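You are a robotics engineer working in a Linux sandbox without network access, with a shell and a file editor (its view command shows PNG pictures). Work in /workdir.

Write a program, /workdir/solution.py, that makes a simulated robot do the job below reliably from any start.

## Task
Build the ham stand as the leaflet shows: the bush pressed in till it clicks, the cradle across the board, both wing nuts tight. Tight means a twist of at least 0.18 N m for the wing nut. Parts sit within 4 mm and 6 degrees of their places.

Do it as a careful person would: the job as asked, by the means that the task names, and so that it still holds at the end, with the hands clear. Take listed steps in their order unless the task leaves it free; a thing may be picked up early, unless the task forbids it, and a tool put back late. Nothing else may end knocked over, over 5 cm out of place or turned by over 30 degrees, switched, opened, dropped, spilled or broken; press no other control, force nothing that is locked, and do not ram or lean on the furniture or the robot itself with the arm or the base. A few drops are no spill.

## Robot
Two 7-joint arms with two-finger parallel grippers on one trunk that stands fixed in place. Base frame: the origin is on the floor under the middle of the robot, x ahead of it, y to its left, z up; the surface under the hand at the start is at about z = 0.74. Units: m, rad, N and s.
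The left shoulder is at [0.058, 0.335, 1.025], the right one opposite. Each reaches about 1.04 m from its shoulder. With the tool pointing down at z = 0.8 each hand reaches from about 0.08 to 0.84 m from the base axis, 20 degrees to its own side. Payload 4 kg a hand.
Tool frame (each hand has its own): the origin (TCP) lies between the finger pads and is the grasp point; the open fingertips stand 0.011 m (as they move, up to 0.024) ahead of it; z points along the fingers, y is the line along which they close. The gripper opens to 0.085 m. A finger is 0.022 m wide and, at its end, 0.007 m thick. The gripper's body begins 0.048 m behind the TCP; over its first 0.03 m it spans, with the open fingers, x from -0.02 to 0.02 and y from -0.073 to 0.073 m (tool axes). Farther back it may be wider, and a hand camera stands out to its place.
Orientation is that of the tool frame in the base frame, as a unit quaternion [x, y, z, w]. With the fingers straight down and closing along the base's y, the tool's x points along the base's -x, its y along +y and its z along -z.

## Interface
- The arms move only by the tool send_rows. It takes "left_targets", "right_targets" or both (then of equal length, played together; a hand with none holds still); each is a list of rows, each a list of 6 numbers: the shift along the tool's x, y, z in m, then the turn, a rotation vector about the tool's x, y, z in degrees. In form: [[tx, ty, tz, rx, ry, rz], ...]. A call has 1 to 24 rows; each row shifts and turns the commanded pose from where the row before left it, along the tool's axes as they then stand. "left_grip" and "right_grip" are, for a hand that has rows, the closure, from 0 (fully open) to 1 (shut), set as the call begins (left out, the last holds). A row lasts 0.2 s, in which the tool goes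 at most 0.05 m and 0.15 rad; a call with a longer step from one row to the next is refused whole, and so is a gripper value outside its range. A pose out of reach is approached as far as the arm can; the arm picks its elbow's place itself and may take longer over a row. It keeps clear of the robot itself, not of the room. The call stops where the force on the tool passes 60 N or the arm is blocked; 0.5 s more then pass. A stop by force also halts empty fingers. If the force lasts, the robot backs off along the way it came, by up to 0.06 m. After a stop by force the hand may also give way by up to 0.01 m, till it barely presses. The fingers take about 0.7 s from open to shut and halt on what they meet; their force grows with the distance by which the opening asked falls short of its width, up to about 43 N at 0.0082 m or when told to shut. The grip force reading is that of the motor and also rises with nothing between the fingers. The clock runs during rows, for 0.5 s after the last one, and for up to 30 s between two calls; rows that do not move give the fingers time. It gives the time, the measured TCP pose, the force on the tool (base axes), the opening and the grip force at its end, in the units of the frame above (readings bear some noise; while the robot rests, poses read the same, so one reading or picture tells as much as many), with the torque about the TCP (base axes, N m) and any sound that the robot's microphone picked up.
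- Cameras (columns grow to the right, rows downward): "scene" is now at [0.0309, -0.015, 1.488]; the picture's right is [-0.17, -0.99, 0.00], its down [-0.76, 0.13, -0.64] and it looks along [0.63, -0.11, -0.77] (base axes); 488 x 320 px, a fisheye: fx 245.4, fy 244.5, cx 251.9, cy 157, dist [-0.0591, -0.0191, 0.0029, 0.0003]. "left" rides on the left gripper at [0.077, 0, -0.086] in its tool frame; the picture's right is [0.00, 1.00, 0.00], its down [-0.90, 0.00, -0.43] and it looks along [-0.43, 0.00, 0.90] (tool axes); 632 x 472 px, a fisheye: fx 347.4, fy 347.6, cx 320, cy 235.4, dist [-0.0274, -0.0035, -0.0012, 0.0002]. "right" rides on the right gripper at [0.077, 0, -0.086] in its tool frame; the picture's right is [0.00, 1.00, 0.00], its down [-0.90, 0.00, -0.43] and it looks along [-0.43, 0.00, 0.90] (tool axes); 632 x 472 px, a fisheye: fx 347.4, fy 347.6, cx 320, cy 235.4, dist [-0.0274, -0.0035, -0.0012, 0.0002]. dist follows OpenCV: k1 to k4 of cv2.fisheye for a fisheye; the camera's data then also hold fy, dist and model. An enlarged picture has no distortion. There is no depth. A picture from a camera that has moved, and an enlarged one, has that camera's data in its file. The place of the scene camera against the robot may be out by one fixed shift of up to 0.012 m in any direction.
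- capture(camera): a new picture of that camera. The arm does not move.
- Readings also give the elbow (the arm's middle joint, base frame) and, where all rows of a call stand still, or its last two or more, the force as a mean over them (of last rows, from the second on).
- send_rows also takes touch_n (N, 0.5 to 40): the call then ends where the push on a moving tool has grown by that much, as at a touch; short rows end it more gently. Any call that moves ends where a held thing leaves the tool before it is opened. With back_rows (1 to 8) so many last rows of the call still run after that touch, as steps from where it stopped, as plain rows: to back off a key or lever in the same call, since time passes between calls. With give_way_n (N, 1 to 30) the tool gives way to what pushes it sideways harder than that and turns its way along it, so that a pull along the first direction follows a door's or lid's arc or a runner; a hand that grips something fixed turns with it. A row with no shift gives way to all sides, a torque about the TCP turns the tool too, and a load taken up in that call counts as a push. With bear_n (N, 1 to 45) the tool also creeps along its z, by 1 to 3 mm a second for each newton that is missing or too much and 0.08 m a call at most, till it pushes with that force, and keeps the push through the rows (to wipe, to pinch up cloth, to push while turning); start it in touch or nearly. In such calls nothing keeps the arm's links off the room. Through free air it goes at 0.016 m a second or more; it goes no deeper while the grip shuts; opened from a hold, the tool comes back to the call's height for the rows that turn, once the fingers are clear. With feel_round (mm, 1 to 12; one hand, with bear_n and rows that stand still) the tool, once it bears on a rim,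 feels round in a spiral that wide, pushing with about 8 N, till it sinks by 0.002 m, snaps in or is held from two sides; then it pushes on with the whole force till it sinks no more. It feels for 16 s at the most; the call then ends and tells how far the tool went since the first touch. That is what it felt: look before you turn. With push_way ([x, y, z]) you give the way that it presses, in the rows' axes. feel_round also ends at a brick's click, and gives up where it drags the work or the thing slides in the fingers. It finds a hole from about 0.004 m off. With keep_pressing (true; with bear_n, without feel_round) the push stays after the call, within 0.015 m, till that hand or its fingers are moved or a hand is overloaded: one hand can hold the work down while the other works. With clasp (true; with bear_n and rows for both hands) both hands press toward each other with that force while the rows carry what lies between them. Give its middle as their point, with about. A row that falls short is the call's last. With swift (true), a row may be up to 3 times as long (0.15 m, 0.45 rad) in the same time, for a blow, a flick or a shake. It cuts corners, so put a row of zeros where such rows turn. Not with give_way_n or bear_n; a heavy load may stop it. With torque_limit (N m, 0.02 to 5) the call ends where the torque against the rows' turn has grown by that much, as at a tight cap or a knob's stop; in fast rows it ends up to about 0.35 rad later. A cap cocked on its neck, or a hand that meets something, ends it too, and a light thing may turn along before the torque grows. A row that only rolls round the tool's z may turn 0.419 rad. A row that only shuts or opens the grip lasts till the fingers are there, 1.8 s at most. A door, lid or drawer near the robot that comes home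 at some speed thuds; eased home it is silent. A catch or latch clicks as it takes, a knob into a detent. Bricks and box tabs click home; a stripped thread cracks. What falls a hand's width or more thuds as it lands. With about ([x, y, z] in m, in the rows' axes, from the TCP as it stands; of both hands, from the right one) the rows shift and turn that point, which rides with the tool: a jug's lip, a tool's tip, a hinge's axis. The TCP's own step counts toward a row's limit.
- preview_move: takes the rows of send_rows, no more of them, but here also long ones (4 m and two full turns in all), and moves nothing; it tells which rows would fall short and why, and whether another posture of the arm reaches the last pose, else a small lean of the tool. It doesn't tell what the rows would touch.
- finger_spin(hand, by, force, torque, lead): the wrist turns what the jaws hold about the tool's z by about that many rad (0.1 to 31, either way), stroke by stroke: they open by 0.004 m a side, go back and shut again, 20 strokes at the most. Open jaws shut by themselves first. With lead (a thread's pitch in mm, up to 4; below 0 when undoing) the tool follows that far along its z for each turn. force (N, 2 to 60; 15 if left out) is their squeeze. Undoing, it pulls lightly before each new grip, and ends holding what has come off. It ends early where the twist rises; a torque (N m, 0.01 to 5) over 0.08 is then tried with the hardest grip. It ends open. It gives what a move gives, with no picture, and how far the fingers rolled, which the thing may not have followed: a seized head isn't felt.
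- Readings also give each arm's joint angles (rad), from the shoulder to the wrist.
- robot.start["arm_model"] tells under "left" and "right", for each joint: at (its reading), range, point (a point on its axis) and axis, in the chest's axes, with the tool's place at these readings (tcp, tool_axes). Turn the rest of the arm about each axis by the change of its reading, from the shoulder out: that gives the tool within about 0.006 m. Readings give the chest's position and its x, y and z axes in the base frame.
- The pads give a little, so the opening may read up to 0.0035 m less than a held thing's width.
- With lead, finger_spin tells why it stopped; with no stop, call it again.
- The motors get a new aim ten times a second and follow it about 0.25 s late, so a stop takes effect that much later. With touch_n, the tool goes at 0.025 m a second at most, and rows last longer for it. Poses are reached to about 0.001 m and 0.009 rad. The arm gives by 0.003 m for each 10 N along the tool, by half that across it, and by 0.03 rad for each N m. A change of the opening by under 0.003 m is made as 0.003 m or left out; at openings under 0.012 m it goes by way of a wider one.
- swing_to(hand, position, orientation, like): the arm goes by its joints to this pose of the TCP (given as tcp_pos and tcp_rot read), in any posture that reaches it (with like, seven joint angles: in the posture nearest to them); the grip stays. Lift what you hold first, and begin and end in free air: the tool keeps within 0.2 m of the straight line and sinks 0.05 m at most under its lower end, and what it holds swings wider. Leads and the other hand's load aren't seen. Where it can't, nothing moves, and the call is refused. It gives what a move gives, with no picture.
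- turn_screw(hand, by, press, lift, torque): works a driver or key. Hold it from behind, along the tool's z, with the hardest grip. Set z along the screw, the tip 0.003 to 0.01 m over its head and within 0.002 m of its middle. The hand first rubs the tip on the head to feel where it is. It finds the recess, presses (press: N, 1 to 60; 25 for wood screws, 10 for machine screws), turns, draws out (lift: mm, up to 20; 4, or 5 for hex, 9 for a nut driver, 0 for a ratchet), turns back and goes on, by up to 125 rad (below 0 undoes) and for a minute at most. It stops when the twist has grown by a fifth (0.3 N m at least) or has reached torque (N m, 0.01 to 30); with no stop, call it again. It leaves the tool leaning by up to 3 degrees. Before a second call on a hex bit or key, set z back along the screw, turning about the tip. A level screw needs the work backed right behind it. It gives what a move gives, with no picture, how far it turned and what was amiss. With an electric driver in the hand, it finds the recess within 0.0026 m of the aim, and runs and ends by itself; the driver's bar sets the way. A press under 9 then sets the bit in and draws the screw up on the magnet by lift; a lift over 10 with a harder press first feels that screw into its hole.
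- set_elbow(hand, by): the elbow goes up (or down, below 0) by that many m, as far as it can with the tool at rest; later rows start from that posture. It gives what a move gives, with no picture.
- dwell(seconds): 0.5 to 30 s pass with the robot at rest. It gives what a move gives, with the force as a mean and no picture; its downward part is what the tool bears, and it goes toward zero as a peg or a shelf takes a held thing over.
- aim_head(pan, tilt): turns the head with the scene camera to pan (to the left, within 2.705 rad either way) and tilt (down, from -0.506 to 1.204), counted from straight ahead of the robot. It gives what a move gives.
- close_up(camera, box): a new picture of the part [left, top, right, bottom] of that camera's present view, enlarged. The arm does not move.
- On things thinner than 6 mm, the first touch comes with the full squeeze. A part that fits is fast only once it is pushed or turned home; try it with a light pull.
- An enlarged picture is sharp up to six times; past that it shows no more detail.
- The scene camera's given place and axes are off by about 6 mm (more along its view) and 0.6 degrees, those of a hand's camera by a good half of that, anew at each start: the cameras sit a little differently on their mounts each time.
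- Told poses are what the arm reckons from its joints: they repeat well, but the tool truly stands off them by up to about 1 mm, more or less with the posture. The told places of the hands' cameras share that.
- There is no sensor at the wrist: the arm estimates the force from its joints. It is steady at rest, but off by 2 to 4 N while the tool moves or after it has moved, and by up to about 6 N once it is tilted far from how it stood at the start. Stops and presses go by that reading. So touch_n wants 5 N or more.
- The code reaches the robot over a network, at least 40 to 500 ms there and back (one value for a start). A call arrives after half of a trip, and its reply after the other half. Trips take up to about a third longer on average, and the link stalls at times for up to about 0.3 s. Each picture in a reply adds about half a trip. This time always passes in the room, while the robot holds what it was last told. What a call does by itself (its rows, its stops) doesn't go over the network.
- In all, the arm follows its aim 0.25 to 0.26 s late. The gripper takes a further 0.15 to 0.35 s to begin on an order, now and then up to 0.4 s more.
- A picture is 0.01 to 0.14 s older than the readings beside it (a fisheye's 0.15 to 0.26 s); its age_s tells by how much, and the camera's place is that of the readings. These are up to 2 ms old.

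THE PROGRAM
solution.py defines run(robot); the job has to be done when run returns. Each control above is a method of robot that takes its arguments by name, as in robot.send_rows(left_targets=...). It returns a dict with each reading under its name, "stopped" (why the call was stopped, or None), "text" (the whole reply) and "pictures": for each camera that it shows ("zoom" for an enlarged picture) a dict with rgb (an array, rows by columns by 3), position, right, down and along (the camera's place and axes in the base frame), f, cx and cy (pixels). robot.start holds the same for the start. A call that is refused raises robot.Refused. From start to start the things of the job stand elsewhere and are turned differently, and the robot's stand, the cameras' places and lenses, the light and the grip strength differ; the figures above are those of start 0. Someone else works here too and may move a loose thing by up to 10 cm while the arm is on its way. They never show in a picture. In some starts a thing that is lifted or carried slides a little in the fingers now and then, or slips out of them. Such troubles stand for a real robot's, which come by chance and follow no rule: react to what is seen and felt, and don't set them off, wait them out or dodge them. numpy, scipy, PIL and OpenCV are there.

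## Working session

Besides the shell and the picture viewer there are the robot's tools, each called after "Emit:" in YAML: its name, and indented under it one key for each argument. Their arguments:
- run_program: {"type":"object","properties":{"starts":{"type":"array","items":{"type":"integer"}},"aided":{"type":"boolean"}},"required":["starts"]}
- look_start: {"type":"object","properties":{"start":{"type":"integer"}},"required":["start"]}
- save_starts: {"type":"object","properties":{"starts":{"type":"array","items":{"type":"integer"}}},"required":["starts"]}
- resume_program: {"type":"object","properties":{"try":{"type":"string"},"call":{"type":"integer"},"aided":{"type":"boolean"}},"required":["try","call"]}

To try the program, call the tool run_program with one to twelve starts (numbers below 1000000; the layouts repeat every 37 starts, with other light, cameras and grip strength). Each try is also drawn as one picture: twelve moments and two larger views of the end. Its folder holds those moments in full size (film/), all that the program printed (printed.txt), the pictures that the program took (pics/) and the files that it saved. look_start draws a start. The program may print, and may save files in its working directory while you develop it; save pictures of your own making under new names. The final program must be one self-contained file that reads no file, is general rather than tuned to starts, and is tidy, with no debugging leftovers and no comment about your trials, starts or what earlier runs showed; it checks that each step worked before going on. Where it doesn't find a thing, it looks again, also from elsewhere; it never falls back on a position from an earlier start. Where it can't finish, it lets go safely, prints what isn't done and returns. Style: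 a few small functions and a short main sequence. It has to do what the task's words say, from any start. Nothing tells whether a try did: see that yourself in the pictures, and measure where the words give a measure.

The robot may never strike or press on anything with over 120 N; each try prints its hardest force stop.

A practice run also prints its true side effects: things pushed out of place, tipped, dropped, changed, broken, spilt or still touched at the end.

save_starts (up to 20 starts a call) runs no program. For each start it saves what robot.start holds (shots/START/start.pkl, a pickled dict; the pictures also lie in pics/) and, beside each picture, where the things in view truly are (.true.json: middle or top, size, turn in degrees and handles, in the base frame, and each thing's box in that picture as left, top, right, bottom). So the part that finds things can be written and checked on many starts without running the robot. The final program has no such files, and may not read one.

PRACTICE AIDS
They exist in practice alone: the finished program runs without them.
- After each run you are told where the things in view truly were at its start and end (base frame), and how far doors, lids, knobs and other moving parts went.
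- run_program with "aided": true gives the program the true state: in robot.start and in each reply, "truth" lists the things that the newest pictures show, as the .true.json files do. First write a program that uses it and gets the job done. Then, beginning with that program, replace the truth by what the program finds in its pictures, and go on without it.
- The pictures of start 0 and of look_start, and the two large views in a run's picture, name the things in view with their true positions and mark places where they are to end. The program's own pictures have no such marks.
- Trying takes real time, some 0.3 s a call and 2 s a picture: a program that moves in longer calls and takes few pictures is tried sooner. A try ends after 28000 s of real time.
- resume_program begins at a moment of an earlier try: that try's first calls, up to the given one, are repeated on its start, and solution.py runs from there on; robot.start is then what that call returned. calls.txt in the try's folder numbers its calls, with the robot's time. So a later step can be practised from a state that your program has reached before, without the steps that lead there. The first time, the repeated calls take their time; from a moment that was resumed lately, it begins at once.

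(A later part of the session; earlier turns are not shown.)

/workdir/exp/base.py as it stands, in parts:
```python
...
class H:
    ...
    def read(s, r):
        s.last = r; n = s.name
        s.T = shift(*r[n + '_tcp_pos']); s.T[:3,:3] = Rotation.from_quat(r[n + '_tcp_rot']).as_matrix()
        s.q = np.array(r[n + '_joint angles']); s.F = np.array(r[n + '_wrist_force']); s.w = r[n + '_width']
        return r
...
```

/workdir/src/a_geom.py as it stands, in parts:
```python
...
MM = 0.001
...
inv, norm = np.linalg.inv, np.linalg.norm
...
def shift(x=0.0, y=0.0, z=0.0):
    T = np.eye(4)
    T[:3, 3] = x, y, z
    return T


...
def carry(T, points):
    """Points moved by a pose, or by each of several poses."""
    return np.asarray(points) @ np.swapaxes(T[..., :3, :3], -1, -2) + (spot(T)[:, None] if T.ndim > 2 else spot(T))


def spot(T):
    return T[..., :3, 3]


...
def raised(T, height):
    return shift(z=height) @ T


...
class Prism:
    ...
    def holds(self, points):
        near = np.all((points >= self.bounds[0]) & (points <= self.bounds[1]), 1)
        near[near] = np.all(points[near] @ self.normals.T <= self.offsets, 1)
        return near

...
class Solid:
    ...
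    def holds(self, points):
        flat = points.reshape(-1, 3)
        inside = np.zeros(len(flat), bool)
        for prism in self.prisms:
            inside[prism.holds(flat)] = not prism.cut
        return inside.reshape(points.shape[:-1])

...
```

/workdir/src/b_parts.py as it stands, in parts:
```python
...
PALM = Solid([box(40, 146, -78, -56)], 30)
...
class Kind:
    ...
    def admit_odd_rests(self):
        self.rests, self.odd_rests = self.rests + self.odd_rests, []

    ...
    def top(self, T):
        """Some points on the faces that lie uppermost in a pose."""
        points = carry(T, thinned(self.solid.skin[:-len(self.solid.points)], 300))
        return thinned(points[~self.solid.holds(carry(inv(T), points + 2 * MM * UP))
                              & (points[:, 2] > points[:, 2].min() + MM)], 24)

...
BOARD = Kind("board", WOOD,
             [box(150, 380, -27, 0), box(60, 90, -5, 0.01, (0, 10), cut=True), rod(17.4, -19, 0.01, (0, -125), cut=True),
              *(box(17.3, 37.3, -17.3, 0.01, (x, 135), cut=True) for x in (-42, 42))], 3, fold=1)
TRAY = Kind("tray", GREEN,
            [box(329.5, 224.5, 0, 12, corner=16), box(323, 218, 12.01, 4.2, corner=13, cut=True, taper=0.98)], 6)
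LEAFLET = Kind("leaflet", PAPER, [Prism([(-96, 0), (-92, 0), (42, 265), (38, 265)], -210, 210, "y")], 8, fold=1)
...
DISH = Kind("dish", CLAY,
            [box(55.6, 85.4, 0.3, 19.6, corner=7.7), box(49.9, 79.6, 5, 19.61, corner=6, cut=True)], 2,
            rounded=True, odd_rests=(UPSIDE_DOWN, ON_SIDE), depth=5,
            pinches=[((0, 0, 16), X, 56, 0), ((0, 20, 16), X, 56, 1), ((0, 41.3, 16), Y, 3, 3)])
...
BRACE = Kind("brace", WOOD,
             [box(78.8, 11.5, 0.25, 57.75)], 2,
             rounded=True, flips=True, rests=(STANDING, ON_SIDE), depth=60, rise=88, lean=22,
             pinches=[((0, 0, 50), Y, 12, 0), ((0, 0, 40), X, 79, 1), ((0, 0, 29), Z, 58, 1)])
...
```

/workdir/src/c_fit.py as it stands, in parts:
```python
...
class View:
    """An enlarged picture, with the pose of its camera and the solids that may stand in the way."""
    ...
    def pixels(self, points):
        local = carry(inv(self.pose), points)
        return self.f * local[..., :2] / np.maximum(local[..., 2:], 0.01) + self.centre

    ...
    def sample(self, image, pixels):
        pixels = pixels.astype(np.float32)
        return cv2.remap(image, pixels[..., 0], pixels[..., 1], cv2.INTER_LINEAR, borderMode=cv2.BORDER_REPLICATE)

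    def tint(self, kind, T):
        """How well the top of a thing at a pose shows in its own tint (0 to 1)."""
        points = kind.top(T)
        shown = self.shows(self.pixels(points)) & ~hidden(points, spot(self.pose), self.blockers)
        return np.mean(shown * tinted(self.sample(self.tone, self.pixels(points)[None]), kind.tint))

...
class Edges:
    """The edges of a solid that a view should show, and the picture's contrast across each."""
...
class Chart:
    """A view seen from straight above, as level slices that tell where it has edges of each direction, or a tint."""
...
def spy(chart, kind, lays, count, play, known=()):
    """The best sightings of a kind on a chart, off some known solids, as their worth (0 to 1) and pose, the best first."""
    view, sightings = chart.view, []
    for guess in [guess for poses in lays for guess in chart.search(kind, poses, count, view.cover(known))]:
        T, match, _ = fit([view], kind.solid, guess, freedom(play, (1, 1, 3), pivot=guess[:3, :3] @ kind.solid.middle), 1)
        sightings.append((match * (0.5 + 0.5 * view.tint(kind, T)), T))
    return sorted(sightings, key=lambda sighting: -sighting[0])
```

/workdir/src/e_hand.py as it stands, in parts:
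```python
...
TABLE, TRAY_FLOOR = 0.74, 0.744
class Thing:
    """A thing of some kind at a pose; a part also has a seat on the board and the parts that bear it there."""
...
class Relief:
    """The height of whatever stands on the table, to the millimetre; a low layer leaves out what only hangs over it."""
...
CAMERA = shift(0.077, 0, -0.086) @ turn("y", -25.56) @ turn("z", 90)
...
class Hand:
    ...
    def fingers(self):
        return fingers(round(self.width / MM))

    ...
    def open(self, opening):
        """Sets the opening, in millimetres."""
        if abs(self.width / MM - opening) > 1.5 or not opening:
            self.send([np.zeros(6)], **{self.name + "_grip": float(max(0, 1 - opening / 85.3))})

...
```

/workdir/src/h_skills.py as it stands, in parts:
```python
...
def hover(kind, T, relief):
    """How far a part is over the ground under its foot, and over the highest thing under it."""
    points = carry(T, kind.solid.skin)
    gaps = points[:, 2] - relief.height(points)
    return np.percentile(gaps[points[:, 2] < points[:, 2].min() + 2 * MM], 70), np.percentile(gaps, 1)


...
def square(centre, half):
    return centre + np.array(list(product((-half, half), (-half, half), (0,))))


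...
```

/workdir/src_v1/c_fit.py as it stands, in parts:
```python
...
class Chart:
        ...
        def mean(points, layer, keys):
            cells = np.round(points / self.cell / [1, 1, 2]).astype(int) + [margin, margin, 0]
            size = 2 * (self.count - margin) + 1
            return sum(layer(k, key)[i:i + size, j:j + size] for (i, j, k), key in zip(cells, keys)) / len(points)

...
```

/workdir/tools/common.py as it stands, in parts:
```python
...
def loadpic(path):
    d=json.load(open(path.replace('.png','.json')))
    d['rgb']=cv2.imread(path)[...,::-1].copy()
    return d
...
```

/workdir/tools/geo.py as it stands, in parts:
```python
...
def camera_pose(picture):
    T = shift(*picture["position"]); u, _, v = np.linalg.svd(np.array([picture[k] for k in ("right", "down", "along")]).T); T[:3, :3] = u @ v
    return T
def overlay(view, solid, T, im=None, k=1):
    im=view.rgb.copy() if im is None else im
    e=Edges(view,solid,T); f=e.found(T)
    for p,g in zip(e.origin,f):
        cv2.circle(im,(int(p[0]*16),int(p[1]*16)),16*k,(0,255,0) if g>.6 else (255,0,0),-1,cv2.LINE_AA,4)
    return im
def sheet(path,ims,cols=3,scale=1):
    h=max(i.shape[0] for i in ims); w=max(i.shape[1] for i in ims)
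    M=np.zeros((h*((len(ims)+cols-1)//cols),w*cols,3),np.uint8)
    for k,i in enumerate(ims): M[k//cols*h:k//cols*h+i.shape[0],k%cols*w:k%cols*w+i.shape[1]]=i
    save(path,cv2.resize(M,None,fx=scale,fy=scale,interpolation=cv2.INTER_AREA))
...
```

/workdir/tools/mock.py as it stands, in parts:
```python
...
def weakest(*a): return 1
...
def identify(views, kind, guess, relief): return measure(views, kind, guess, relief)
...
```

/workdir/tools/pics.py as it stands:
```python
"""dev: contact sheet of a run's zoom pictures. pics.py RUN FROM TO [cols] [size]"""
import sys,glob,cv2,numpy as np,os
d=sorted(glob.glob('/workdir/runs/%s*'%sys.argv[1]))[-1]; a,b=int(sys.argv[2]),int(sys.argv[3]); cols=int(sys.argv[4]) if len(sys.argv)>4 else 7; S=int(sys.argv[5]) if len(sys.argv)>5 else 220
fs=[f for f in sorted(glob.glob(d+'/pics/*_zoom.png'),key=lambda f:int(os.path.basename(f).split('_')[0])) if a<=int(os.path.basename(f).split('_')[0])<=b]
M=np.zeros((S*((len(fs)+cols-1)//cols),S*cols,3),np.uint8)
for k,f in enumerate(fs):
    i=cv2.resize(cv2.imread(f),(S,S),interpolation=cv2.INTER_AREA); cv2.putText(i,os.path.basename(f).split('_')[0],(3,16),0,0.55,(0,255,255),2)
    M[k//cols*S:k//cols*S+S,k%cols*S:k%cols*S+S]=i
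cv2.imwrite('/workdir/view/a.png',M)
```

View /workdir/view/a.png

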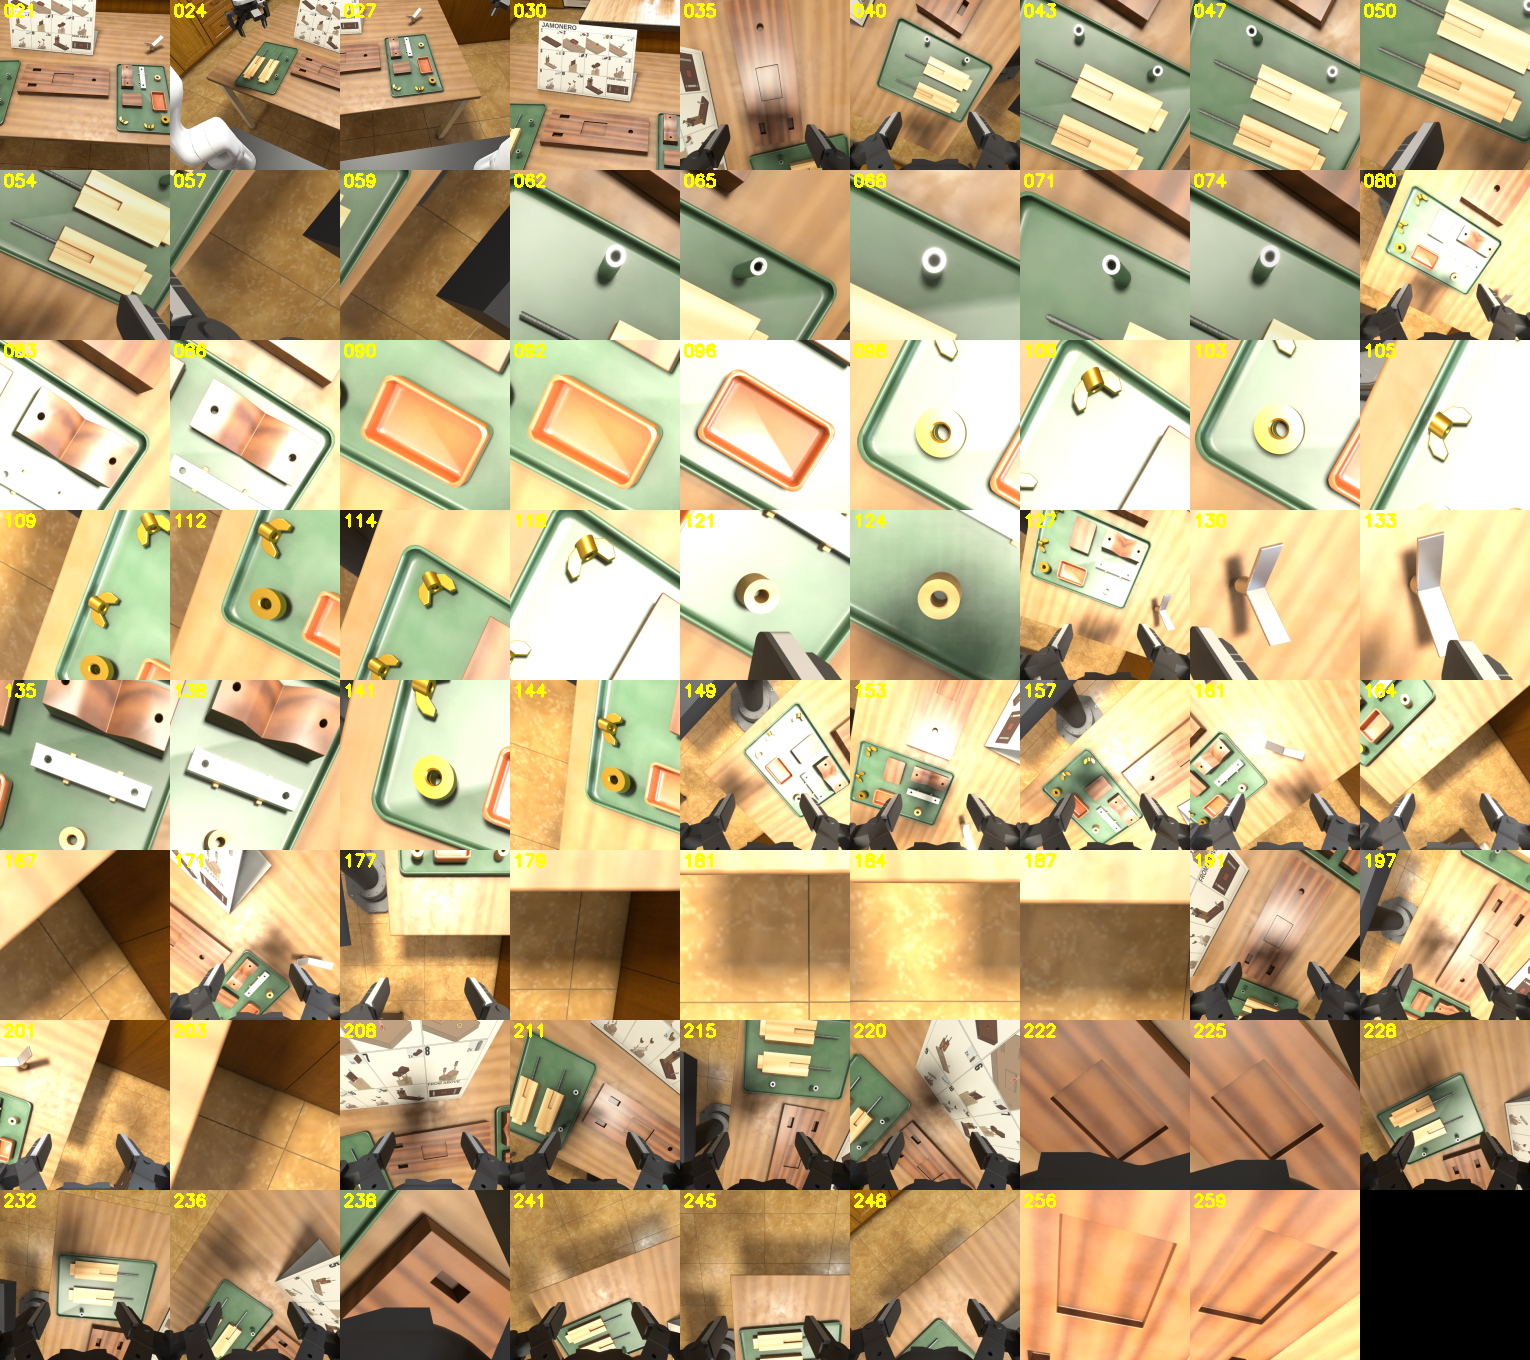

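```bash
cd /workdir && cat tools/common.py; cat src/c_fit.py; cat runs/085_start119/pics/080_zoom.json; sed -n 1,95p src/b_parts.py | sed -n 40,95p
```

```text
import pickle, json, numpy as np, cv2
def load(s):
    st=pickle.load(open(f'/workdir/shots/{s}/start.pkl','rb'))
    th={}
    for c in ('scene','left','right'):
        for t in json.load(open(f'/workdir/shots/{s}/pics/000_{c}.true.json'))['things']:
            th[(t['name'],tuple(t['centre']))]=t
    return st,[th[k] for k in sorted(th)]
def project(pic,P):
    P=np.asarray(P,float); d=P-np.asarray(pic['position'])
    x=d@np.asarray(pic['right']); y=d@np.asarray(pic['down']); z=d@np.asarray(pic['along'])
    if pic.get('model')=='fisheye':
        r=np.hypot(x,y); th=np.arctan2(r,z); k=pic['dist']
        td=th*(1+k[0]*th**2+k[1]*th**4+k[2]*th**6+k[3]*th**8)
        s=td/np.maximum(r,1e-9)
        return np.stack([pic['f']*x*s+pic['cx'],pic.get('fy',pic['f'])*y*s+pic['cy']],-1)
    return np.stack([pic['f']*x/z+pic['cx'],pic.get('fy',pic['f'])*y/z+pic['cy']],-1)
def ortho(pic,c,z,half=(0.2,0.15),res=0.001):
    xs=c[0]+half[0]-np.arange(int(2*half[0]/res))*res
    ys=c[1]+half[1]-np.arange(int(2*half[1]/res))*res
    X,Y=np.meshgrid(xs,ys,indexing='ij')
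    uv=project(pic,np.stack([X,Y,np.full_like(X,z)],-1)).astype(np.float32)
    return cv2.remap(np.ascontiguousarray(pic['rgb']),uv[...,0],uv[...,1],cv2.INTER_CUBIC)
def loadpic(path):
    d=json.load(open(path.replace('.png','.json')))
    d['rgb']=cv2.imread(path)[...,::-1].copy()
    return d
def save(path,rgb): cv2.imwrite(path,np.ascontiguousarray(rgb[...,::-1]))


# ---------------------------------------------------------------- pictures

def sectors(directions):
    """Which of eight ways each line runs."""
    return np.round(np.arctan2(directions[:, 1], directions[:, 0]) * 8 / np.pi).astype(int) % 8


def edge_layers(dx, dy):
    """Where a picture with these gradients has a crisp edge (0 to 1), for each of the eight ways."""
    xx, xy, yy = (np.einsum("ijk,ijk->ij", a, b) for a, b in ((dx, dx), (dx, dy), (dy, dy)))
    ways = np.arange(8, dtype=np.float32) * np.pi / 8
    along = [np.sqrt(np.abs(xx * c * c + xy * (2 * c * s) + yy * s * s)) for c, s in zip(np.cos(ways), np.sin(ways))]
    slopes = [np.maximum(along[k - 4] - along[k], 0) for k in range(8)]
    crisp = [np.maximum(slope - 0.7 * cv2.blur(slope, (7, 7)), 0) for slope in slopes]
    return [cv2.dilate(slope / (slope + 0.2), np.ones((3, 3), np.uint8)) for slope in crisp]


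def hidden(points, eye, shapes):
    """Which points are hidden from the eye by some solids at their poses."""
    gone = np.zeros(len(points), bool)
    for solid, T in shapes:
        gone[~gone] = solid.hides(carry(inv(T), points[~gone]), carry(inv(T), eye))
    return gone


class View:
    """An enlarged picture, with the pose of its camera and the solids that may stand in the way."""

    def __init__(self, picture, pose, blockers=()):
        self.rgb, self.f = picture["rgb"], picture["f"]
        self.centre = np.array([picture["cx"], picture["cy"]])
        self.pose, self.blockers = pose, list(blockers)
        self.tone = cv2.GaussianBlur(np.sqrt(self.rgb.astype(np.float32) + 8), (0, 0), 1.0)

    @lru_cache(12)
    def layers(self, shrink):
        """The edges of each direction in a shrunken copy."""
        dy, dx = np.gradient(cv2.resize(self.tone, None, fx=shrink, fy=shrink, interpolation=cv2.INTER_AREA), axis=(0, 1))
        return np.array([cv2.blur(layer, (3, 3)) for layer in edge_layers(dx, dy)])

    def pixels(self, points):
        local = carry(inv(self.pose), points)
        return self.f * local[..., :2] / np.maximum(local[..., 2:], 0.01) + self.centre

    def shows(self, pixels, margin=3):
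        return np.all((pixels > margin) & (pixels < np.array(self.rgb.shape[1::-1]) - 1 - margin), -1)

    def sample(self, image, pixels):
        pixels = pixels.astype(np.float32)
        return cv2.remap(image, pixels[..., 0], pixels[..., 1], cv2.INTER_LINEAR, borderMode=cv2.BORDER_REPLICATE)

    def tint(self, kind, T):
        """How well the top of a thing at a pose shows in its own tint (0 to 1)."""
        points = kind.top(T)
        shown = self.shows(self.pixels(points)) & ~hidden(points, spot(self.pose), self.blockers)
        return np.mean(shown * tinted(self.sample(self.tone, self.pixels(points)[None]), kind.tint))

    def cover(self, shapes):
        """The part of the picture that some solids take up (0 or 1)."""
        mask = np.zeros(self.rgb.shape[:2], np.float32)
        for solid, T in shapes:
            pixels = self.pixels(carry(T, solid.skin))
            mask[tuple(pixels[self.shows(pixels)].astype(int).T[::-1])] = 1
        return cv2.morphologyEx(mask, cv2.MORPH_CLOSE, np.ones((5, 5), np.uint8))

    def scale(self, point):
        """Pixels to the metre at a point."""
        return self.f / max(carry(inv(self.pose), point)[2], 0.01)


class Edges:
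    """The edges of a solid that a view should show, and the picture's contrast across each."""

    def __init__(self, view, solid, T):
        eye = spot(view.pose)
        points, tangents = solid.seen_from(carry(inv(T), eye))
        keep = view.shows(view.pixels(carry(T, points)))
        self.framed = keep.sum()
        others = [(shape, place) for shape, place in view.blockers
                  if shape is not solid or norm(spot(place) - spot(T)) > solid.size / 4]
        keep[keep] = ~hidden(carry(T, points[keep]), eye, others)
        self.view, self.points = view, points[keep]
        self.scale = view.scale(carry(T, self.points.mean(0) if keep.any() else solid.middle))
        self.origin = view.pixels(carry(T, self.points))
        along = view.pixels(carry(T, self.points + tangents[keep] * MM)) - self.origin
        along /= norm(along, axis=1)[:, None] + 1e-9
        self.across = np.c_[-along[:, 1], along[:, 0]]
        span = min(int(1.5 * MM * self.scale), 50) + 6
        self.steps = np.arange(-span, span + 1.0)
        self.contrast = self.profile(along) if len(self.points) else np.zeros((0, len(self.steps)))

    def profile(self, along):
        grid = self.origin[:, None] + self.across[:, None] * self.steps[:, None]
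        tone = sum(self.view.sample(self.view.tone, grid + k * along[:, None]) for k in (-2, 0, 2)) / 3
        slope = norm(np.gradient(tone, axis=1), axis=2)
        crisp = np.maximum(slope - cv2.blur(slope, (11, 1)), 0)
        return crisp / (crisp + 0.25)

    def scores(self, poses, cell):
        """Roughly how well the picture has the edges where each of many poses puts them."""
        if not len(self.points):
            return np.zeros(len(poses))
        shrink = min(1, 2 ** (np.round(-2 * np.log2(cell * self.scale)) / 2))
        layers = self.view.layers(shrink)
        points, across = thinned(self.points, 100), thinned(self.across, 100)
        pixels = self.view.pixels(carry(poses.astype(np.float32), points.astype(np.float32)))
        column, row = np.clip((pixels + 0.5) * shrink, 0, np.array(layers.shape[:0:-1]) - 1).astype(int).T
        return layers[sectors(across[:, ::-1] * [1, -1])[:, None], row, column].mean(0)

    def offsets(self, T):
        return np.sum((self.view.pixels(carry(T, self.points)) - self.origin) * self.across, 1)

    def pulls(self, T, width):
        """How far each edge wants to go (m), how surely, and how a shift and turn of T would move it."""
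        gaps = self.steps - self.offsets(T)[:, None]
        weight = self.contrast ** 3 * np.exp(-0.5 * (gaps / max(width * self.scale, 1.3)) ** 2)
        total = weight.sum(1) + 1e-9
        world = carry(T, self.points)
        local = carry(inv(self.view.pose), world)
        slope = np.c_[self.across, -np.sum(self.across * local[:, :2], 1) / local[:, 2]] / local[:, 2:]
        slope = slope @ self.view.pose[:3, :3].T * self.view.f / self.scale
        return ((weight * gaps).sum(1) / total / self.scale, total / (total + 0.1),
                np.c_[slope, np.cross(world - spot(T), slope)])

    def found(self, T, width=0.3 * MM):
        """For each edge, how clearly the picture has it where T puts it (0 to 1)."""
        near = np.abs(self.steps - self.offsets(T)[:, None]) <= max(width * self.scale, 1.0)
        return np.minimum((self.contrast * near).max(1, initial=0) * 2, 1)


def freedom(mm, degrees, axes=np.eye(4), pivot=np.zeros(3)):
    """The stiffness that ties a fit to its first guess: its play along some axes, and about them at a pivot."""
    play = np.r_[np.broadcast_to(mm, 3) * MM, np.radians(np.broadcast_to(degrees, 3))]
    lever = np.eye(6)
    lever[:3, 3:] = np.cross(pivot, np.eye(3))
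    lever = np.kron(np.eye(2), axes[:3, :3].T) @ lever
    return lever.T @ np.diag(play ** -2.0) @ lever


Fit = namedtuple("Fit", "pose match evidence")


def nudged(T, six):
    return at(spot(T) + six[:3], twist(six) @ T)


def sweep(edges, guess, tie, seed):
    """The likeliest pose within the play of a tie, found by trying many, ever closer round the best."""
    spread, dice, best = np.linalg.cholesky(inv(tie)), np.random.default_rng(seed), np.zeros((1, 6))
    for scatter, cell, count in ((1, 0.8 * MM, 2500), (0.3, 0.45 * MM, 1200), (0.12, 0.25 * MM, 600)):
        tries = best[dice.integers(len(best), size=count)] + scatter * dice.standard_normal((count, 6))
        moves = tries @ spread.T
        poses = np.tile(guess, (count, 1, 1))
        poses[:, :3, :3] = Rotation.from_rotvec(moves[:, 3:]).as_matrix() @ guess[:3, :3]
        poses[:, :3, 3] += moves[:, :3]
        scores = np.mean([e.scores(poses, cell) for e in edges], 0) - 0.002 * np.sum(tries ** 2, 1)
        best = tries[np.argsort(-scores)[:25]]
    return poses[scores.argmax()]


def refine(edges, T, guess, tie):
    for width in np.geomspace(0.6 * MM, 0.15 * MM, 8):
        stiffness, force = tie.copy(), -tie @ np.r_[spot(T) - spot(guess), untwist(T @ inv(guess))[3:]]
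        for e in edges:
            gap, sure, lever = e.pulls(T, width)
            weight = sure * 12 / max(len(gap), 40) / max(width / 2, 0.15 * MM, 0.5 / e.scale) ** 2
            stiffness += lever.T @ (lever * weight[:, None])
            force += lever.T @ (weight * gap)
        T = nudged(T, np.linalg.solve(stiffness, force))
    found = np.concatenate([e.found(T) for e in edges])
    return Fit(T, found.sum() / max(len(found), 25, 0.25 * sum(e.framed for e in edges)), np.sum(found - 0.4))


def fit(views, solid, guess, tie, tries=3):
    """Slides a solid (or one for each view) till its edges lie on the pictures'.

    Gives its pose, the share of its edges that are found, and how much speaks for it in all.
    """
    def edges(T):
        return [Edges(view, shape, T) for view, shape in zip(views, solid if isinstance(solid, list) else [solid] * 2)]

    first = edges(guess)
    starts = [sweep(first, guess, tie, seed) for seed in range(tries)]
    return max((refine(edges(T), T, guess, tie) for T in starts), key=lambda found: found.evidence)


def best_fit(views, solid, guesses, tie):
    return max((fit(views, solid, guess, tie) for guess in guesses), key=lambda found: found.evidence)


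def weakest(views, solid, T):
    """The share of a solid's edges that is found in the direction in which the pictures have the fewest."""
    edges = [Edges(view, solid, T) for view in views]
    shares = [np.linalg.solve(e.across.T @ e.across + np.eye(2), e.across.T * e.found(T) @ e.across) for e in edges]
    return np.average(np.linalg.eigvals(shares).real.min(1), weights=[len(e.points) + 1 for e in edges])


# ---------------------------------------------------------------- searching a picture

class Chart:
    """A view seen from straight above, as level slices that tell where it has edges of each direction, or a tint."""

    def __init__(self, view, centre, half, cell):
        self.view, self.centre, self.cell, self.count = view, centre, cell, int(half / cell)
        ticks = np.arange(-self.count, self.count + 1) * cell
        self.grid = centre + np.stack(np.meshgrid(ticks, ticks, 0, indexing="ij"), -1)[:, :, 0]
        self.tone = cv2.GaussianBlur(view.tone, (0, 0), max(0.5 * cell * view.scale(centre), 0.5))

    @lru_cache(20)
    def slice(self, level):
        """The tones at a level, and the edges of each direction."""
        pixels = self.view.pixels(self.grid + level * 2 * self.cell * UP)
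        tone, shown = self.view.sample(self.tone, pixels), self.view.shows(pixels)[..., None]
        return tone, edge_layers(*(slope * shown for slope in np.gradient(tone, axis=(0, 1))))

    def marks(self, kind, T):
        """The row, column, level and layer of 90 edges of a thing (layers 0 to 7) and 24 spots on its top (layer 8)."""
        eye = spot(self.view.pose) - self.centre
        points, tangents = (thinned(column, 90) for column in kind.solid.seen_from(carry(inv(T), eye)))
        points, tangents = carry(T, points), tangents @ T[:3, :3].T
        tangents -= (points - eye) * tangents[:, 2:] / (points - eye)[:, 2:]
        cells = np.round(np.vstack([points, kind.top(T)]) / self.cell / [1, 1, 2]).astype(int)
        return np.c_[cells, np.r_[sectors(tangents), [8] * 24]]

    def scores(self, kind, poses, margin):
        """How well a kind's edges and tint match for each shift of each pose over the chart, short of a margin."""
        size = 2 * (self.count - margin) + 1
        marks = np.array([self.marks(kind, T) for T in poses]) + [margin, margin, 0, 0]
        sums = np.zeros((len(poses), 2, size, size), np.float32)
        for level in np.unique(marks[..., 2]):
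            tone, edges = self.slice(level)
            layers = [*edges, tinted(tone, kind.tint)]
            for n, m in np.argwhere(marks[..., 2] == level):
                i, j, _, layer = marks[n, m]
                sums[n, layer // 8] += layers[layer][i:i + size, j:j + size]
        return (edges / 90 * (0.5 + tints / 48) for edges, tints in sums)

    def search(self, kind, poses, count, cover):
        """The likeliest places on the chart, off a cover, for a thing in any of some poses over the origin."""
        margin = int(norm(carry(poses, kind.solid.points)[..., :2], axis=2).max() / self.cell) + 2
        peaks, chosen, places = [], [], self.grid[margin:-margin, margin:-margin]
        free = 1 - 0.7 * self.view.sample(cover, self.view.pixels(places + carry(poses[0], kind.solid.middle)))
        for T, scores in zip(poses, self.scores(kind, poses, margin)):
            scores *= free
            tops = np.argwhere(scores == cv2.dilate(scores, np.ones((13, 13), np.uint8)))
            for i, j in tops[np.argsort(-scores[tuple(tops.T)])[:count]]:
                peaks.append((scores[i, j], shift(*places[i, j]) @ T))
        for _, T in sorted(peaks, key=lambda peak: -peak[0]):
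            middle = carry(T, kind.solid.middle)
            if len(chosen) < count and all(norm(middle - carry(C, kind.solid.middle)) > 6 * self.cell or kind.skew(T, C) > 25
                                           for C in chosen):
                chosen.append(T)
        return chosen


def tinted(tone, tint):
    """How well tones keep to a tint (0 to 1): to bounds on the logarithms of red and of blue over green."""
    hue = 2 * np.log(tone[..., ::2] / tone[..., 1:2])
    return np.clip(1 + np.minimum(hue - np.float32(tint[::2]), np.float32(tint[1::2]) - hue).min(-1) / 0.08, 0, 1)


def spy(chart, kind, lays, count, play, known=()):
    """The best sightings of a kind on a chart, off some known solids, as their worth (0 to 1) and pose, the best first."""
    view, sightings = chart.view, []
    for guess in [guess for poses in lays for guess in chart.search(kind, poses, count, view.cover(known))]:
        T, match, _ = fit([view], kind.solid, guess, freedom(play, (1, 1, 3), pivot=guess[:3, :3] @ kind.solid.middle), 1)
        sightings.append((match * (0.5 + 0.5 * view.tint(kind, T)), T))
    return sorted(sightings, key=lambda sighting: -sighting[0])
{"position": [0.525, -0.1668, 1.0703], "right": [0.8684, 0.4959, -0.003], "down": [0.4843, -0.8465, 0.2212], "along": [0.1072, -0.1935, -0.9752], "f": 351.4, "cx": 304.7, "cy": 369.0, "age_s": 0.181}
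class Kind:
    """A sort of thing: its shape, the turns that leave it the same, the ways it can lie and be pinched.

    A pinch is a point, the line along which the jaws close, the width there and how little it is liked.
    A hold is where that point comes on the pads: how far to the side and how far behind the tips (the bite).
    The depth is how far the part slides to reach its seat, and the lean how far the hand may well tilt for that.
    Odd rests are those that only a fall leaves it in.
    """

    def __init__(self, name, tint, prisms, spacing, fold=2, flips=False, rests=(STANDING,), odd_rests=(), pinches=(),
                 holds=FINE, depth=0, rise=20, lean=30, rounded=False, threaded=False):
        self.name, self.tint, self.solid, self.lean = name, tint, Solid(prisms, spacing, rounded), lean
        self.holds, self.depth, self.rise, self.fold, self.flips = holds, depth * MM, (depth + rise) * MM, fold, flips
        self.pinches = [Pinch(*pinch) for pinch in pinches]
        flip = shift(*self.solid.middle) @ UPSIDE_DOWN @ shift(*-self.solid.middle)
        self.twins = np.array([turn("z", 360 * k / fold) @ side for k in range(fold)
                               for side in [STANDING, flip][:1 + flips]])
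        self.rests, self.odd_rests = ([self.laid(rest) for rest in some] for some in (rests, odd_rests))
        self.seatings = np.array([turn("z", yaw) for yaw in range(0, 360, 30)]) if threaded else self.twins

    def admit_odd_rests(self):
        self.rests, self.odd_rests = self.rests + self.odd_rests, []

    def laid(self, rest):
        """The pose in which the part lies that way round with its middle over the origin."""
        x, y, _ = carry(rest, self.solid.middle)
        return shift(-x, -y, -carry(rest, self.solid.points)[:, 2].min()) @ rest

    def lays(self, step):
        """For each rest, every way to lie in it over the origin, turned in steps of so many degrees."""
        spans = [360 / self.fold if abs(rest[2, 2]) > 0.9 else 180 if self.flips else 360 for rest in self.rests]
        return [np.array([turn("z", yaw) @ rest for yaw in np.arange(0, span, step)])
                for rest, span in zip(self.rests, spans)]

    def levelled(self, T):
        """The poses nearest to T in which the part lies in each of its rests, its middle kept; the nearest first."""
        poses = [levelled(T @ shift(*self.solid.middle), rest @ twin) @ shift(*-self.solid.middle)
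                 for rest, twin in product(self.rests, self.twins)]
        return sorted(poses, key=lambda pose: swivel(pose, T))

    def lookalikes(self, T):
        """The pose and those, rocked, turned over or end for end, in which the part could lie there as well."""
        poses = [T]
        for flip in (STANDING, turn("x", 180), turn("y", 180), turn("z", 180)):
            turned = T @ shift(*self.solid.middle) @ flip @ shift(*-self.solid.middle)
            for other in self.levelled(turned):
                if swivel(other, turned) < 40 and all(self.skew(other, pose) > 12 for pose in poses):
                    poses.append(other)
        return poses

    def top(self, T):
        """Some points on the faces that lie uppermost in a pose."""
        points = carry(T, thinned(self.solid.skin[:-len(self.solid.points)], 300))
        return thinned(points[~self.solid.holds(carry(inv(T), points + 2 * MM * UP))
                              & (points[:, 2] > points[:, 2].min() + MM)], 24)
```

```bash
cd /workdir && python3 - <<'E'
import cv2,numpy as np
d='runs/085_start119/pics/'
ims=[cv2.resize(cv2.imread(d+'%03d_zoom.png'%k),(500,500)) for k in (80,90,96,127,222,225)]
cv2.imwrite('view/a.png',np.vstack([np.hstack(ims[:3]),np.hstack(ims[3:])]))
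E
python3 tools/pics.py 085_start119 260 520 10 150; cp view/a.png view/b.png; python3 - <<'E'
import cv2,numpy as np
d='/workdir/runs/085_start119/pics/'
ims=[cv2.resize(cv2.imread(d+'%03d_zoom.png'%k),(500,500)) for k in (80,90,96,127,222,225)]
cv2.imwrite('/workdir/view/a.png',np.vstack([np.hstack(ims[:3]),np.hstack(ims[3:])]))
E
```

```text
(no output)
```

View /workdir/view/a.png

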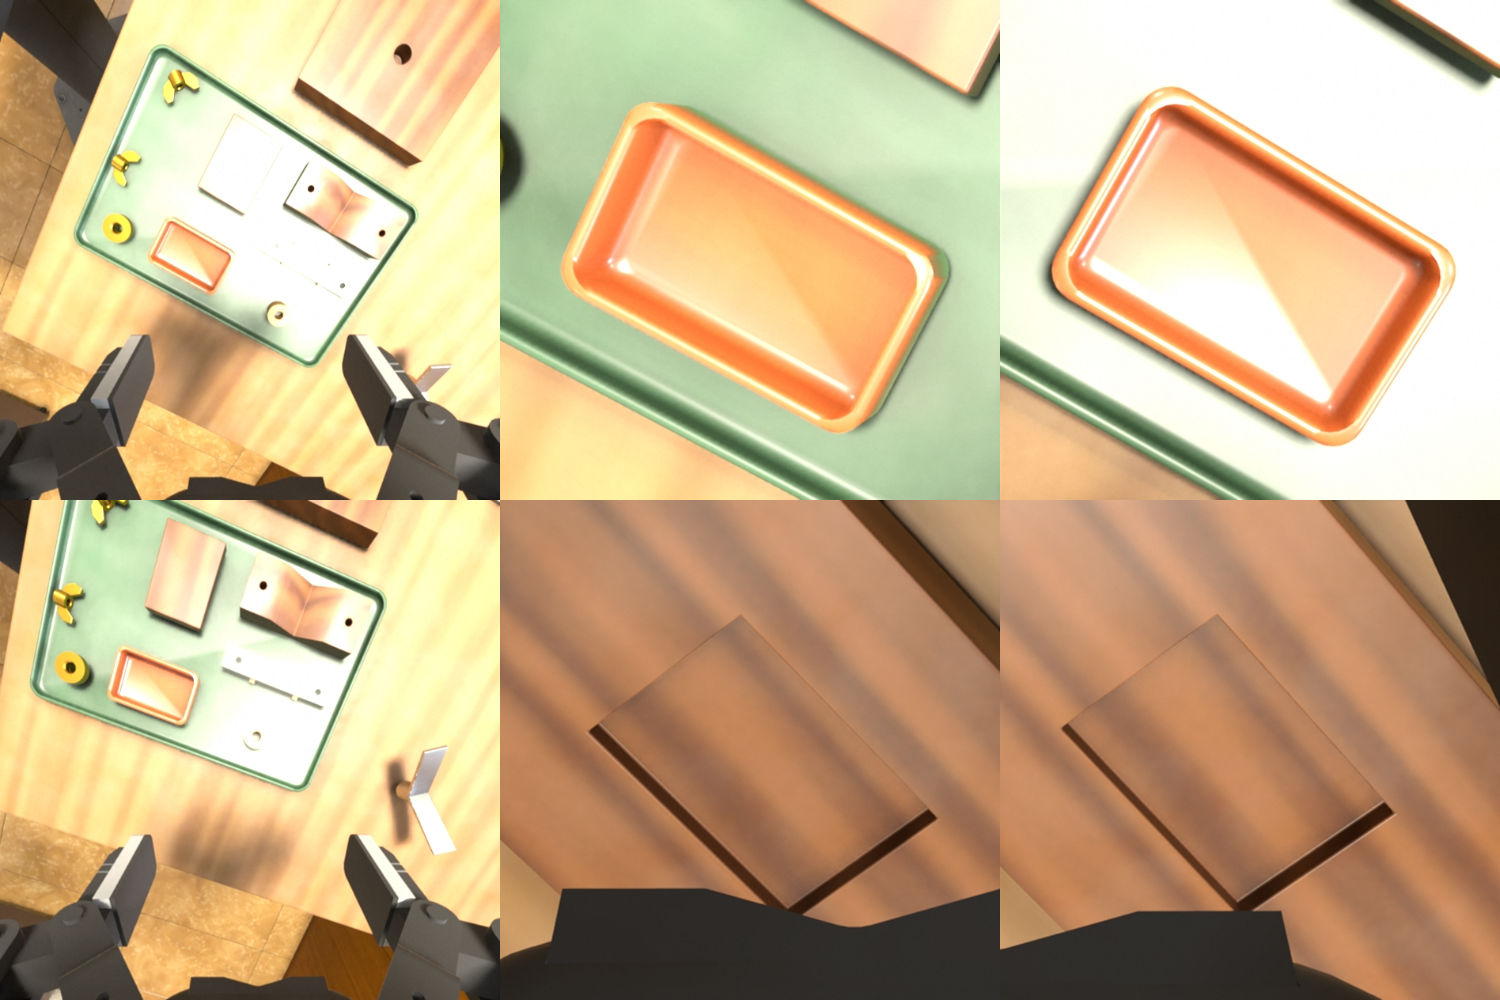

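View /workdir/view/b.png

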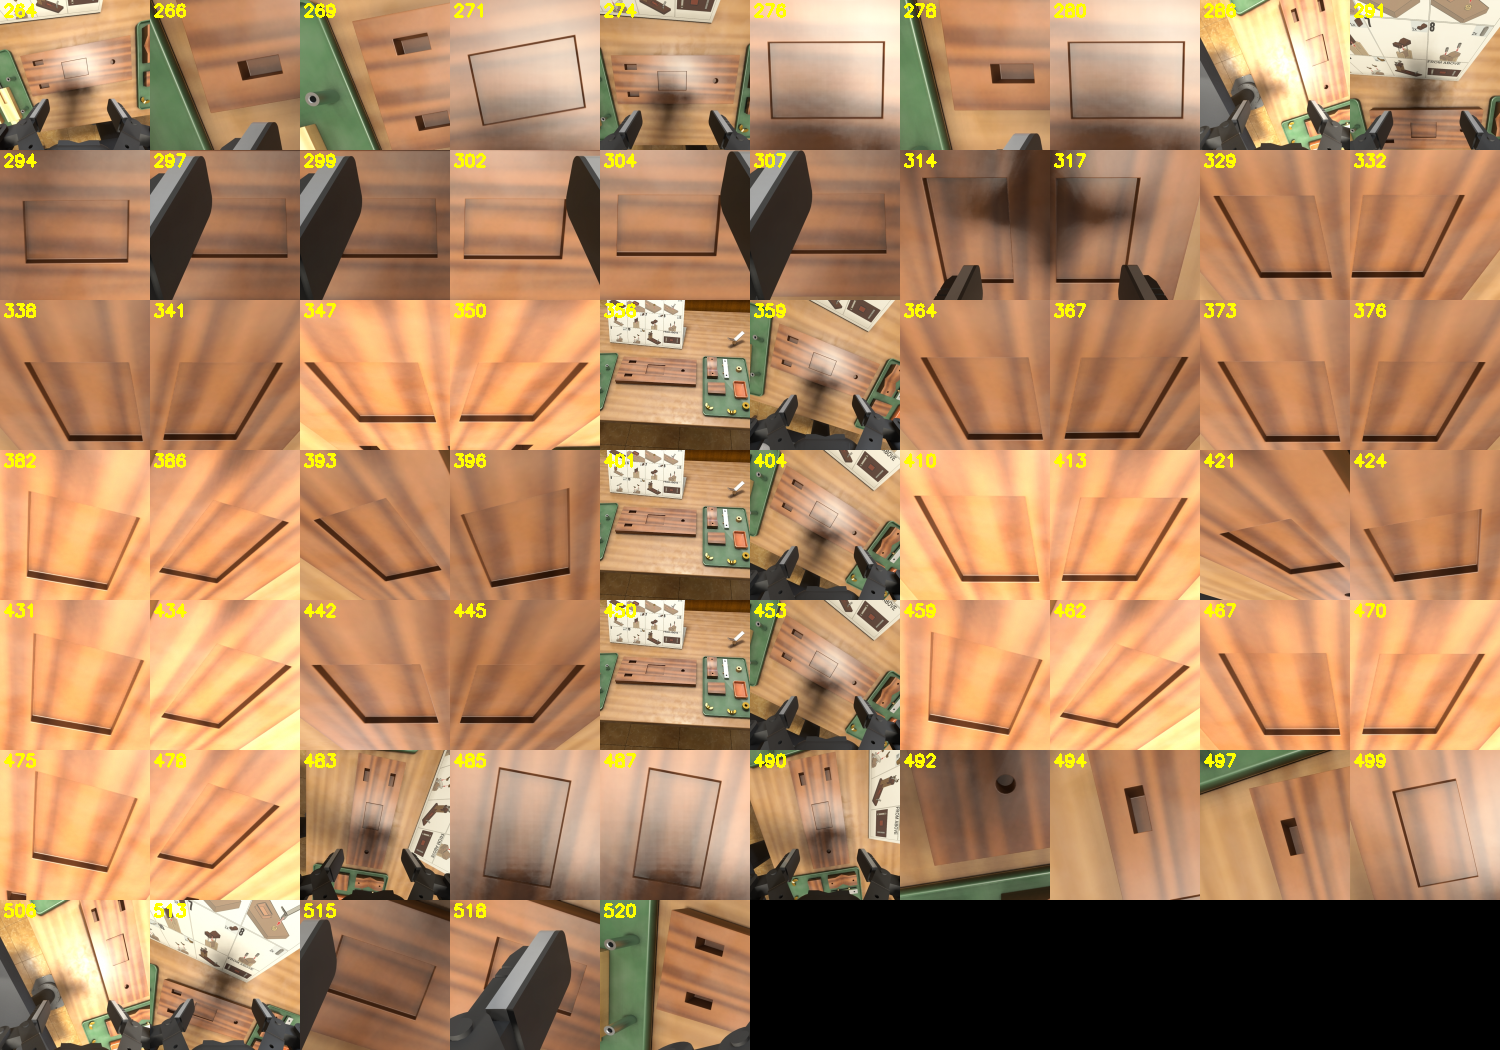

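```bash
cd /workdir && cat > /tmp/o1.py <<'E'
exec(open('/workdir/tools/geo.py').read())
def trace(*a): pass
D='/workdir/runs/085_start119/pics/'
def V(k,d=D):
    p=loadpic(d+'%03d_zoom.png'%k); T=camera_pose(p); H=T@inv(CAMERA)
    return View(p,T,[(fingers(85),H),(PALM,H)])
board=Thing(BOARD,pose=shift(.575,.17,.767)); tray=Thing(TRAY,pose=shift(.525,-.165,.74))
relief=Relief([board,tray])
if __name__=='__main__':
  w=V(80); chart=Chart(w,np.array([.525,-.165,TABLE]),0.27,1.2*MM)
  for kind in (DISH,BRACE):
    lays=[raised(p,6*MM) for p in kind.lays(np.clip(0.4/kind.solid.size,3,15))]
    S=spy(chart,kind,lays,6,3)
    print(kind.name,kind.solid.size,[(round(s,2),np.round(carry(T,kind.solid.middle)*1000)) for s,T in S[:5]])
    g=S[0][1]
    for ks in ([90],[92],[96],[92,96]):
        vs=[V(k) for k in ks]
        T,m,e=identify(vs,kind,g,relief)
        print('  ',ks,'match %.2f ev %.0f tint'%(m,e),[round(float(v.tint(kind,T)),2) for v in vs],'weak %.2f'%weakest(vs,kind.solid,T),np.round(carry(T,kind.solid.middle)*1000,1),T[2,:3],np.array(hover(kind,T,relief))*1000)
        for v in vs:
            t=v.sample(v.tone,v.pixels(kind.top(T))[None])[0]; print('      hue',np.percentile(2*np.log(t[:,::2]/t[:,1:2]),[10,50,90],axis=0).T.round(2).tolist(), 'rgb',np.median(t**2-8,0).round())
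E
python3 /tmp/o1.py
```

```text
dish 0.10371786779528396 [(np.float32(0.62), array([ 490., -221.,  738.])), (np.float32(0.42), array([591., -97., 768.])), (np.float32(0.4), array([ 303., -191.,  762.])), (np.float32(0.37), array([625., -97., 767.])), (np.float32(0.37), array([624., -98., 769.]))]
   [90] match 0.84 ev 96 tint [0.26] weak 0.80 [ 491.2 -220.8  753.3] [0. 0. 1.] [0.26  0.249]
      hue [[0.02, 0.18, 0.42], [-0.49, -0.37, -0.24]] rgb [254. 210. 141.]
   [92] match 0.86 ev 100 tint [0.16] weak 0.81 [ 491.2 -220.8  753.3] [0. 0. 1.] [0.246 0.235]
      hue [[0.01, 0.13, 0.36], [-0.49, -0.36, -0.23]] rgb [255. 223. 149.]
   [96] match 1.00 ev 80 tint [0.28] weak 0.98 [ 491.2 -220.5  753.4] [-0. -0.  1.] [0.344 0.334]
      hue [[0.0, 0.15, 0.65], [-0.57, -0.29, -0.01]] rgb [254. 219. 162.]
   [92, 96] match 0.88 ev 169 tint [0.19, 0.29] weak 0.85 [ 491.2 -220.5  753.6] [-0.  0.  1.] [0.535 0.525]
      hue [[0.01, 0.12, 0.37], [-0.49, -0.37, -0.23]] rgb [255. 225. 149.]
      hue [[0.0, 0.16, 0.66], [-0.57, -0.28, -0.01]] rgb [254. 215. 154.]
brace 0.09822392783838366 [(np.float32(0.84), array([ 491., -220.,  743.])), (np.float32(0.75), array([592., -90., 751.])), (np.float32(0.72), array([645., -90., 750.])), (np.float32(0.72), array([639., -91., 751.])), (np.float32(0.63), array([624., -90., 751.]))]
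   [90] match 0.75 ev 52 tint [0.77] weak 0.76 [ 488.3 -225.   735.1] [-0.  1. -0.] [-14.074 -14.087]
      hue [[0.09, 0.28, 0.43], [-0.53, -0.42, -0.24]] rgb [255. 191. 115.]
   [92] match 0.77 ev 54 tint [0.78] weak 0.74 [ 488.3 -225.   735. ] [-0.  1. -0.] [-14.146 -14.159]
      hue [[0.03, 0.22, 0.39], [-0.53, -0.42, -0.24]] rgb [255. 202. 123.]
   [96] match 0.88 ev 66 tint [0.83] weak 0.75 [ 494.2 -220.9  748.2] [0. 1. 0.] [-0.955 -0.965]
      hue [[0.0, 0.2, 0.63], [-0.49, -0.24, -0.0]] rgb [255. 208. 161.]
   [92, 96] match 0.73 ev 94 tint [0.78, 0.83] weak 0.57 [ 494.3 -220.8  747.3] [0. 1. 0.] [-1.852 -1.866]
      hue [[-0.08, 0.22, 0.35], [-0.47, -0.41, -0.21]] rgb [255. 203. 130.]
      hue [[0.0, 0.18, 0.63], [-0.48, -0.24, -0.0]] rgb [255. 211. 162.]
```

```bash
cd /workdir && cat > /tmp/o2.py <<'E'
exec(open('/tmp/o1.py').read().split("if __name__")[0])
class B: pass
b=B(); b.board=board; b.leaflet=Thing(LEAFLET); b.voids=[]
DISH.admit_odd_rests()
w=V(291); c=np.array([.575+.19,.17,TABLE]); chart=Chart(w,c,0.27,1.2*MM); kind=DISH
lays=[raised(p,h*MM) for p in kind.lays(np.clip(0.4/kind.solid.size,3,15)) for h in (6,27)]
S=spy(chart,kind,lays,6,3)
def say(ks,g):
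    vs=[V(k) for k in ks]; T,m,e=identify(vs,kind,g,relief)
    pts=carry(raised(T,3*MM),kind.solid.points); share=BOARD.solid.holds(carry(inv(board.pose),pts)+square(np.zeros(3),3*MM)[:,None]).all(0).mean()
    print('  ',ks,'match %.2f ev %.0f tint'%(m,e),[round(float(v.tint(kind,T)),2) for v in vs],'weak %.2f'%weakest(vs,kind.solid,T),np.round(carry(T,kind.solid.middle)*1000,1),T[2,:3],np.array(hover(kind,T,relief))*1000,'wood %.2f'%share,[ (len(Edges(v,kind.solid,T).points),Edges(v,kind.solid,T).framed) for v in vs],flush=True)
    return T,vs
ims=[]
for s,g in S[:4]:
    print(round(s,2),np.round(carry(g,kind.solid.middle)*1000),g[2,:3])
    if abs(spot(g)[0]-.575)<.05:
        T,vs=say([304],g); T,vs=say([304,307],T); ims+=[overlay(v,kind.solid,T,k=2) for v in vs]
        if len(ims)==2:
            for ks in ([314,317],[329,332],[338,341]):
                T,vs=say(ks,T); ims+=[overlay(v,kind.solid,T,k=2) for v in vs]
sheet('/workdir/view/a.png',ims[:12],4,0.55)
E
python3 /tmp/o2.py
```

```text
0.77 [593. 180. 773.] [ 0.004 -0.002 -1.   ]
   [304] match 0.81 ev 55 tint [0.79] weak 0.64 [591.3 184.3 783.5] [-0.477 -0.041 -0.878] [0.714 0.231] wood 0.00 [(132, np.int64(154))]
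   [304, 307] match 0.72 ev 75 tint [0.83, 0.66] weak 0.38 [588.8 183.8 779. ] [-0.461 -0.038 -0.887] [-3.293 -3.741] wood 0.07 [(135, np.int64(154)), (99, np.int64(154))]
   [314, 317] match 0.32 ev -24 tint [0.73, 0.68] weak 0.20 [580.6 185.9 770.8] [-0.  0. -1.] [-0.035 -5.828] wood 0.07 [(146, np.int64(154)), (154, np.int64(154))]
   [329, 332] match 0.44 ev 13 tint [1.0, 1.0] weak 0.28 [575.8 188.7 753. ] [ 0.  0. -1.] [-17.886 -23.67 ] wood 0.85 [(164, np.int64(164)), (154, np.int64(154))]
   [338, 341] match 0.52 ev 38 tint [1.0, 1.0] weak 0.35 [572.5 188.7 752.7] [ 0.  0. -1.] [-18.17  -23.963] wood 0.85 [(154, np.int64(154)), (154, np.int64(154))]
0.76 [592. 180. 772.] [-0.003 -0.001 -1.   ]
   [304] match 0.82 ev 56 tint [0.89] weak 0.64 [590.9 184.2 782.7] [ 0.474  0.04  -0.88 ] [ 0.018 -0.481] wood 0.00 [(133, np.int64(154))]
   [304, 307] match 0.73 ev 83 tint [0.88, 0.62] weak 0.39 [585.9 183.4 773.9] [ 0.441  0.042 -0.896] [-8.069 -8.308] wood 0.17 [(140, np.int64(154)), (102, np.int64(154))]
0.7 [590. 180. 768.] [-0.01  -0.002 -1.   ]
   [304] match 0.82 ev 56 tint [0.87] weak 0.60 [590.1 184.3 784. ] [ 0.403  0.037 -0.914] [3.067 2.36 ] wood 0.00 [(134, np.int64(144))]
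   [304, 307] match 0.72 ev 77 tint [0.89, 0.54] weak 0.37 [586.8 183.5 775.4] [ 0.447  0.036 -0.894] [-6.462 -6.844] wood 0.14 [(139, np.int64(154)), (101, np.int64(154))]
0.65 [594. 180. 774.] [ 0.002 -0.     1.   ]
   [304] match 0.81 ev 54 tint [0.79] weak 0.64 [591.3 184.3 783.4] [-0.477 -0.041 -0.878] [0.658 0.172] wood 0.00 [(132, np.int64(154))]
   [304, 307] match 0.72 ev 77 tint [0.87, 0.69] weak 0.39 [586.3 183.4 774.6] [-0.444 -0.034 -0.895] [-7.189 -7.577] wood 0.16 [(139, np.int64(154)), (101, np.int64(154))]
```

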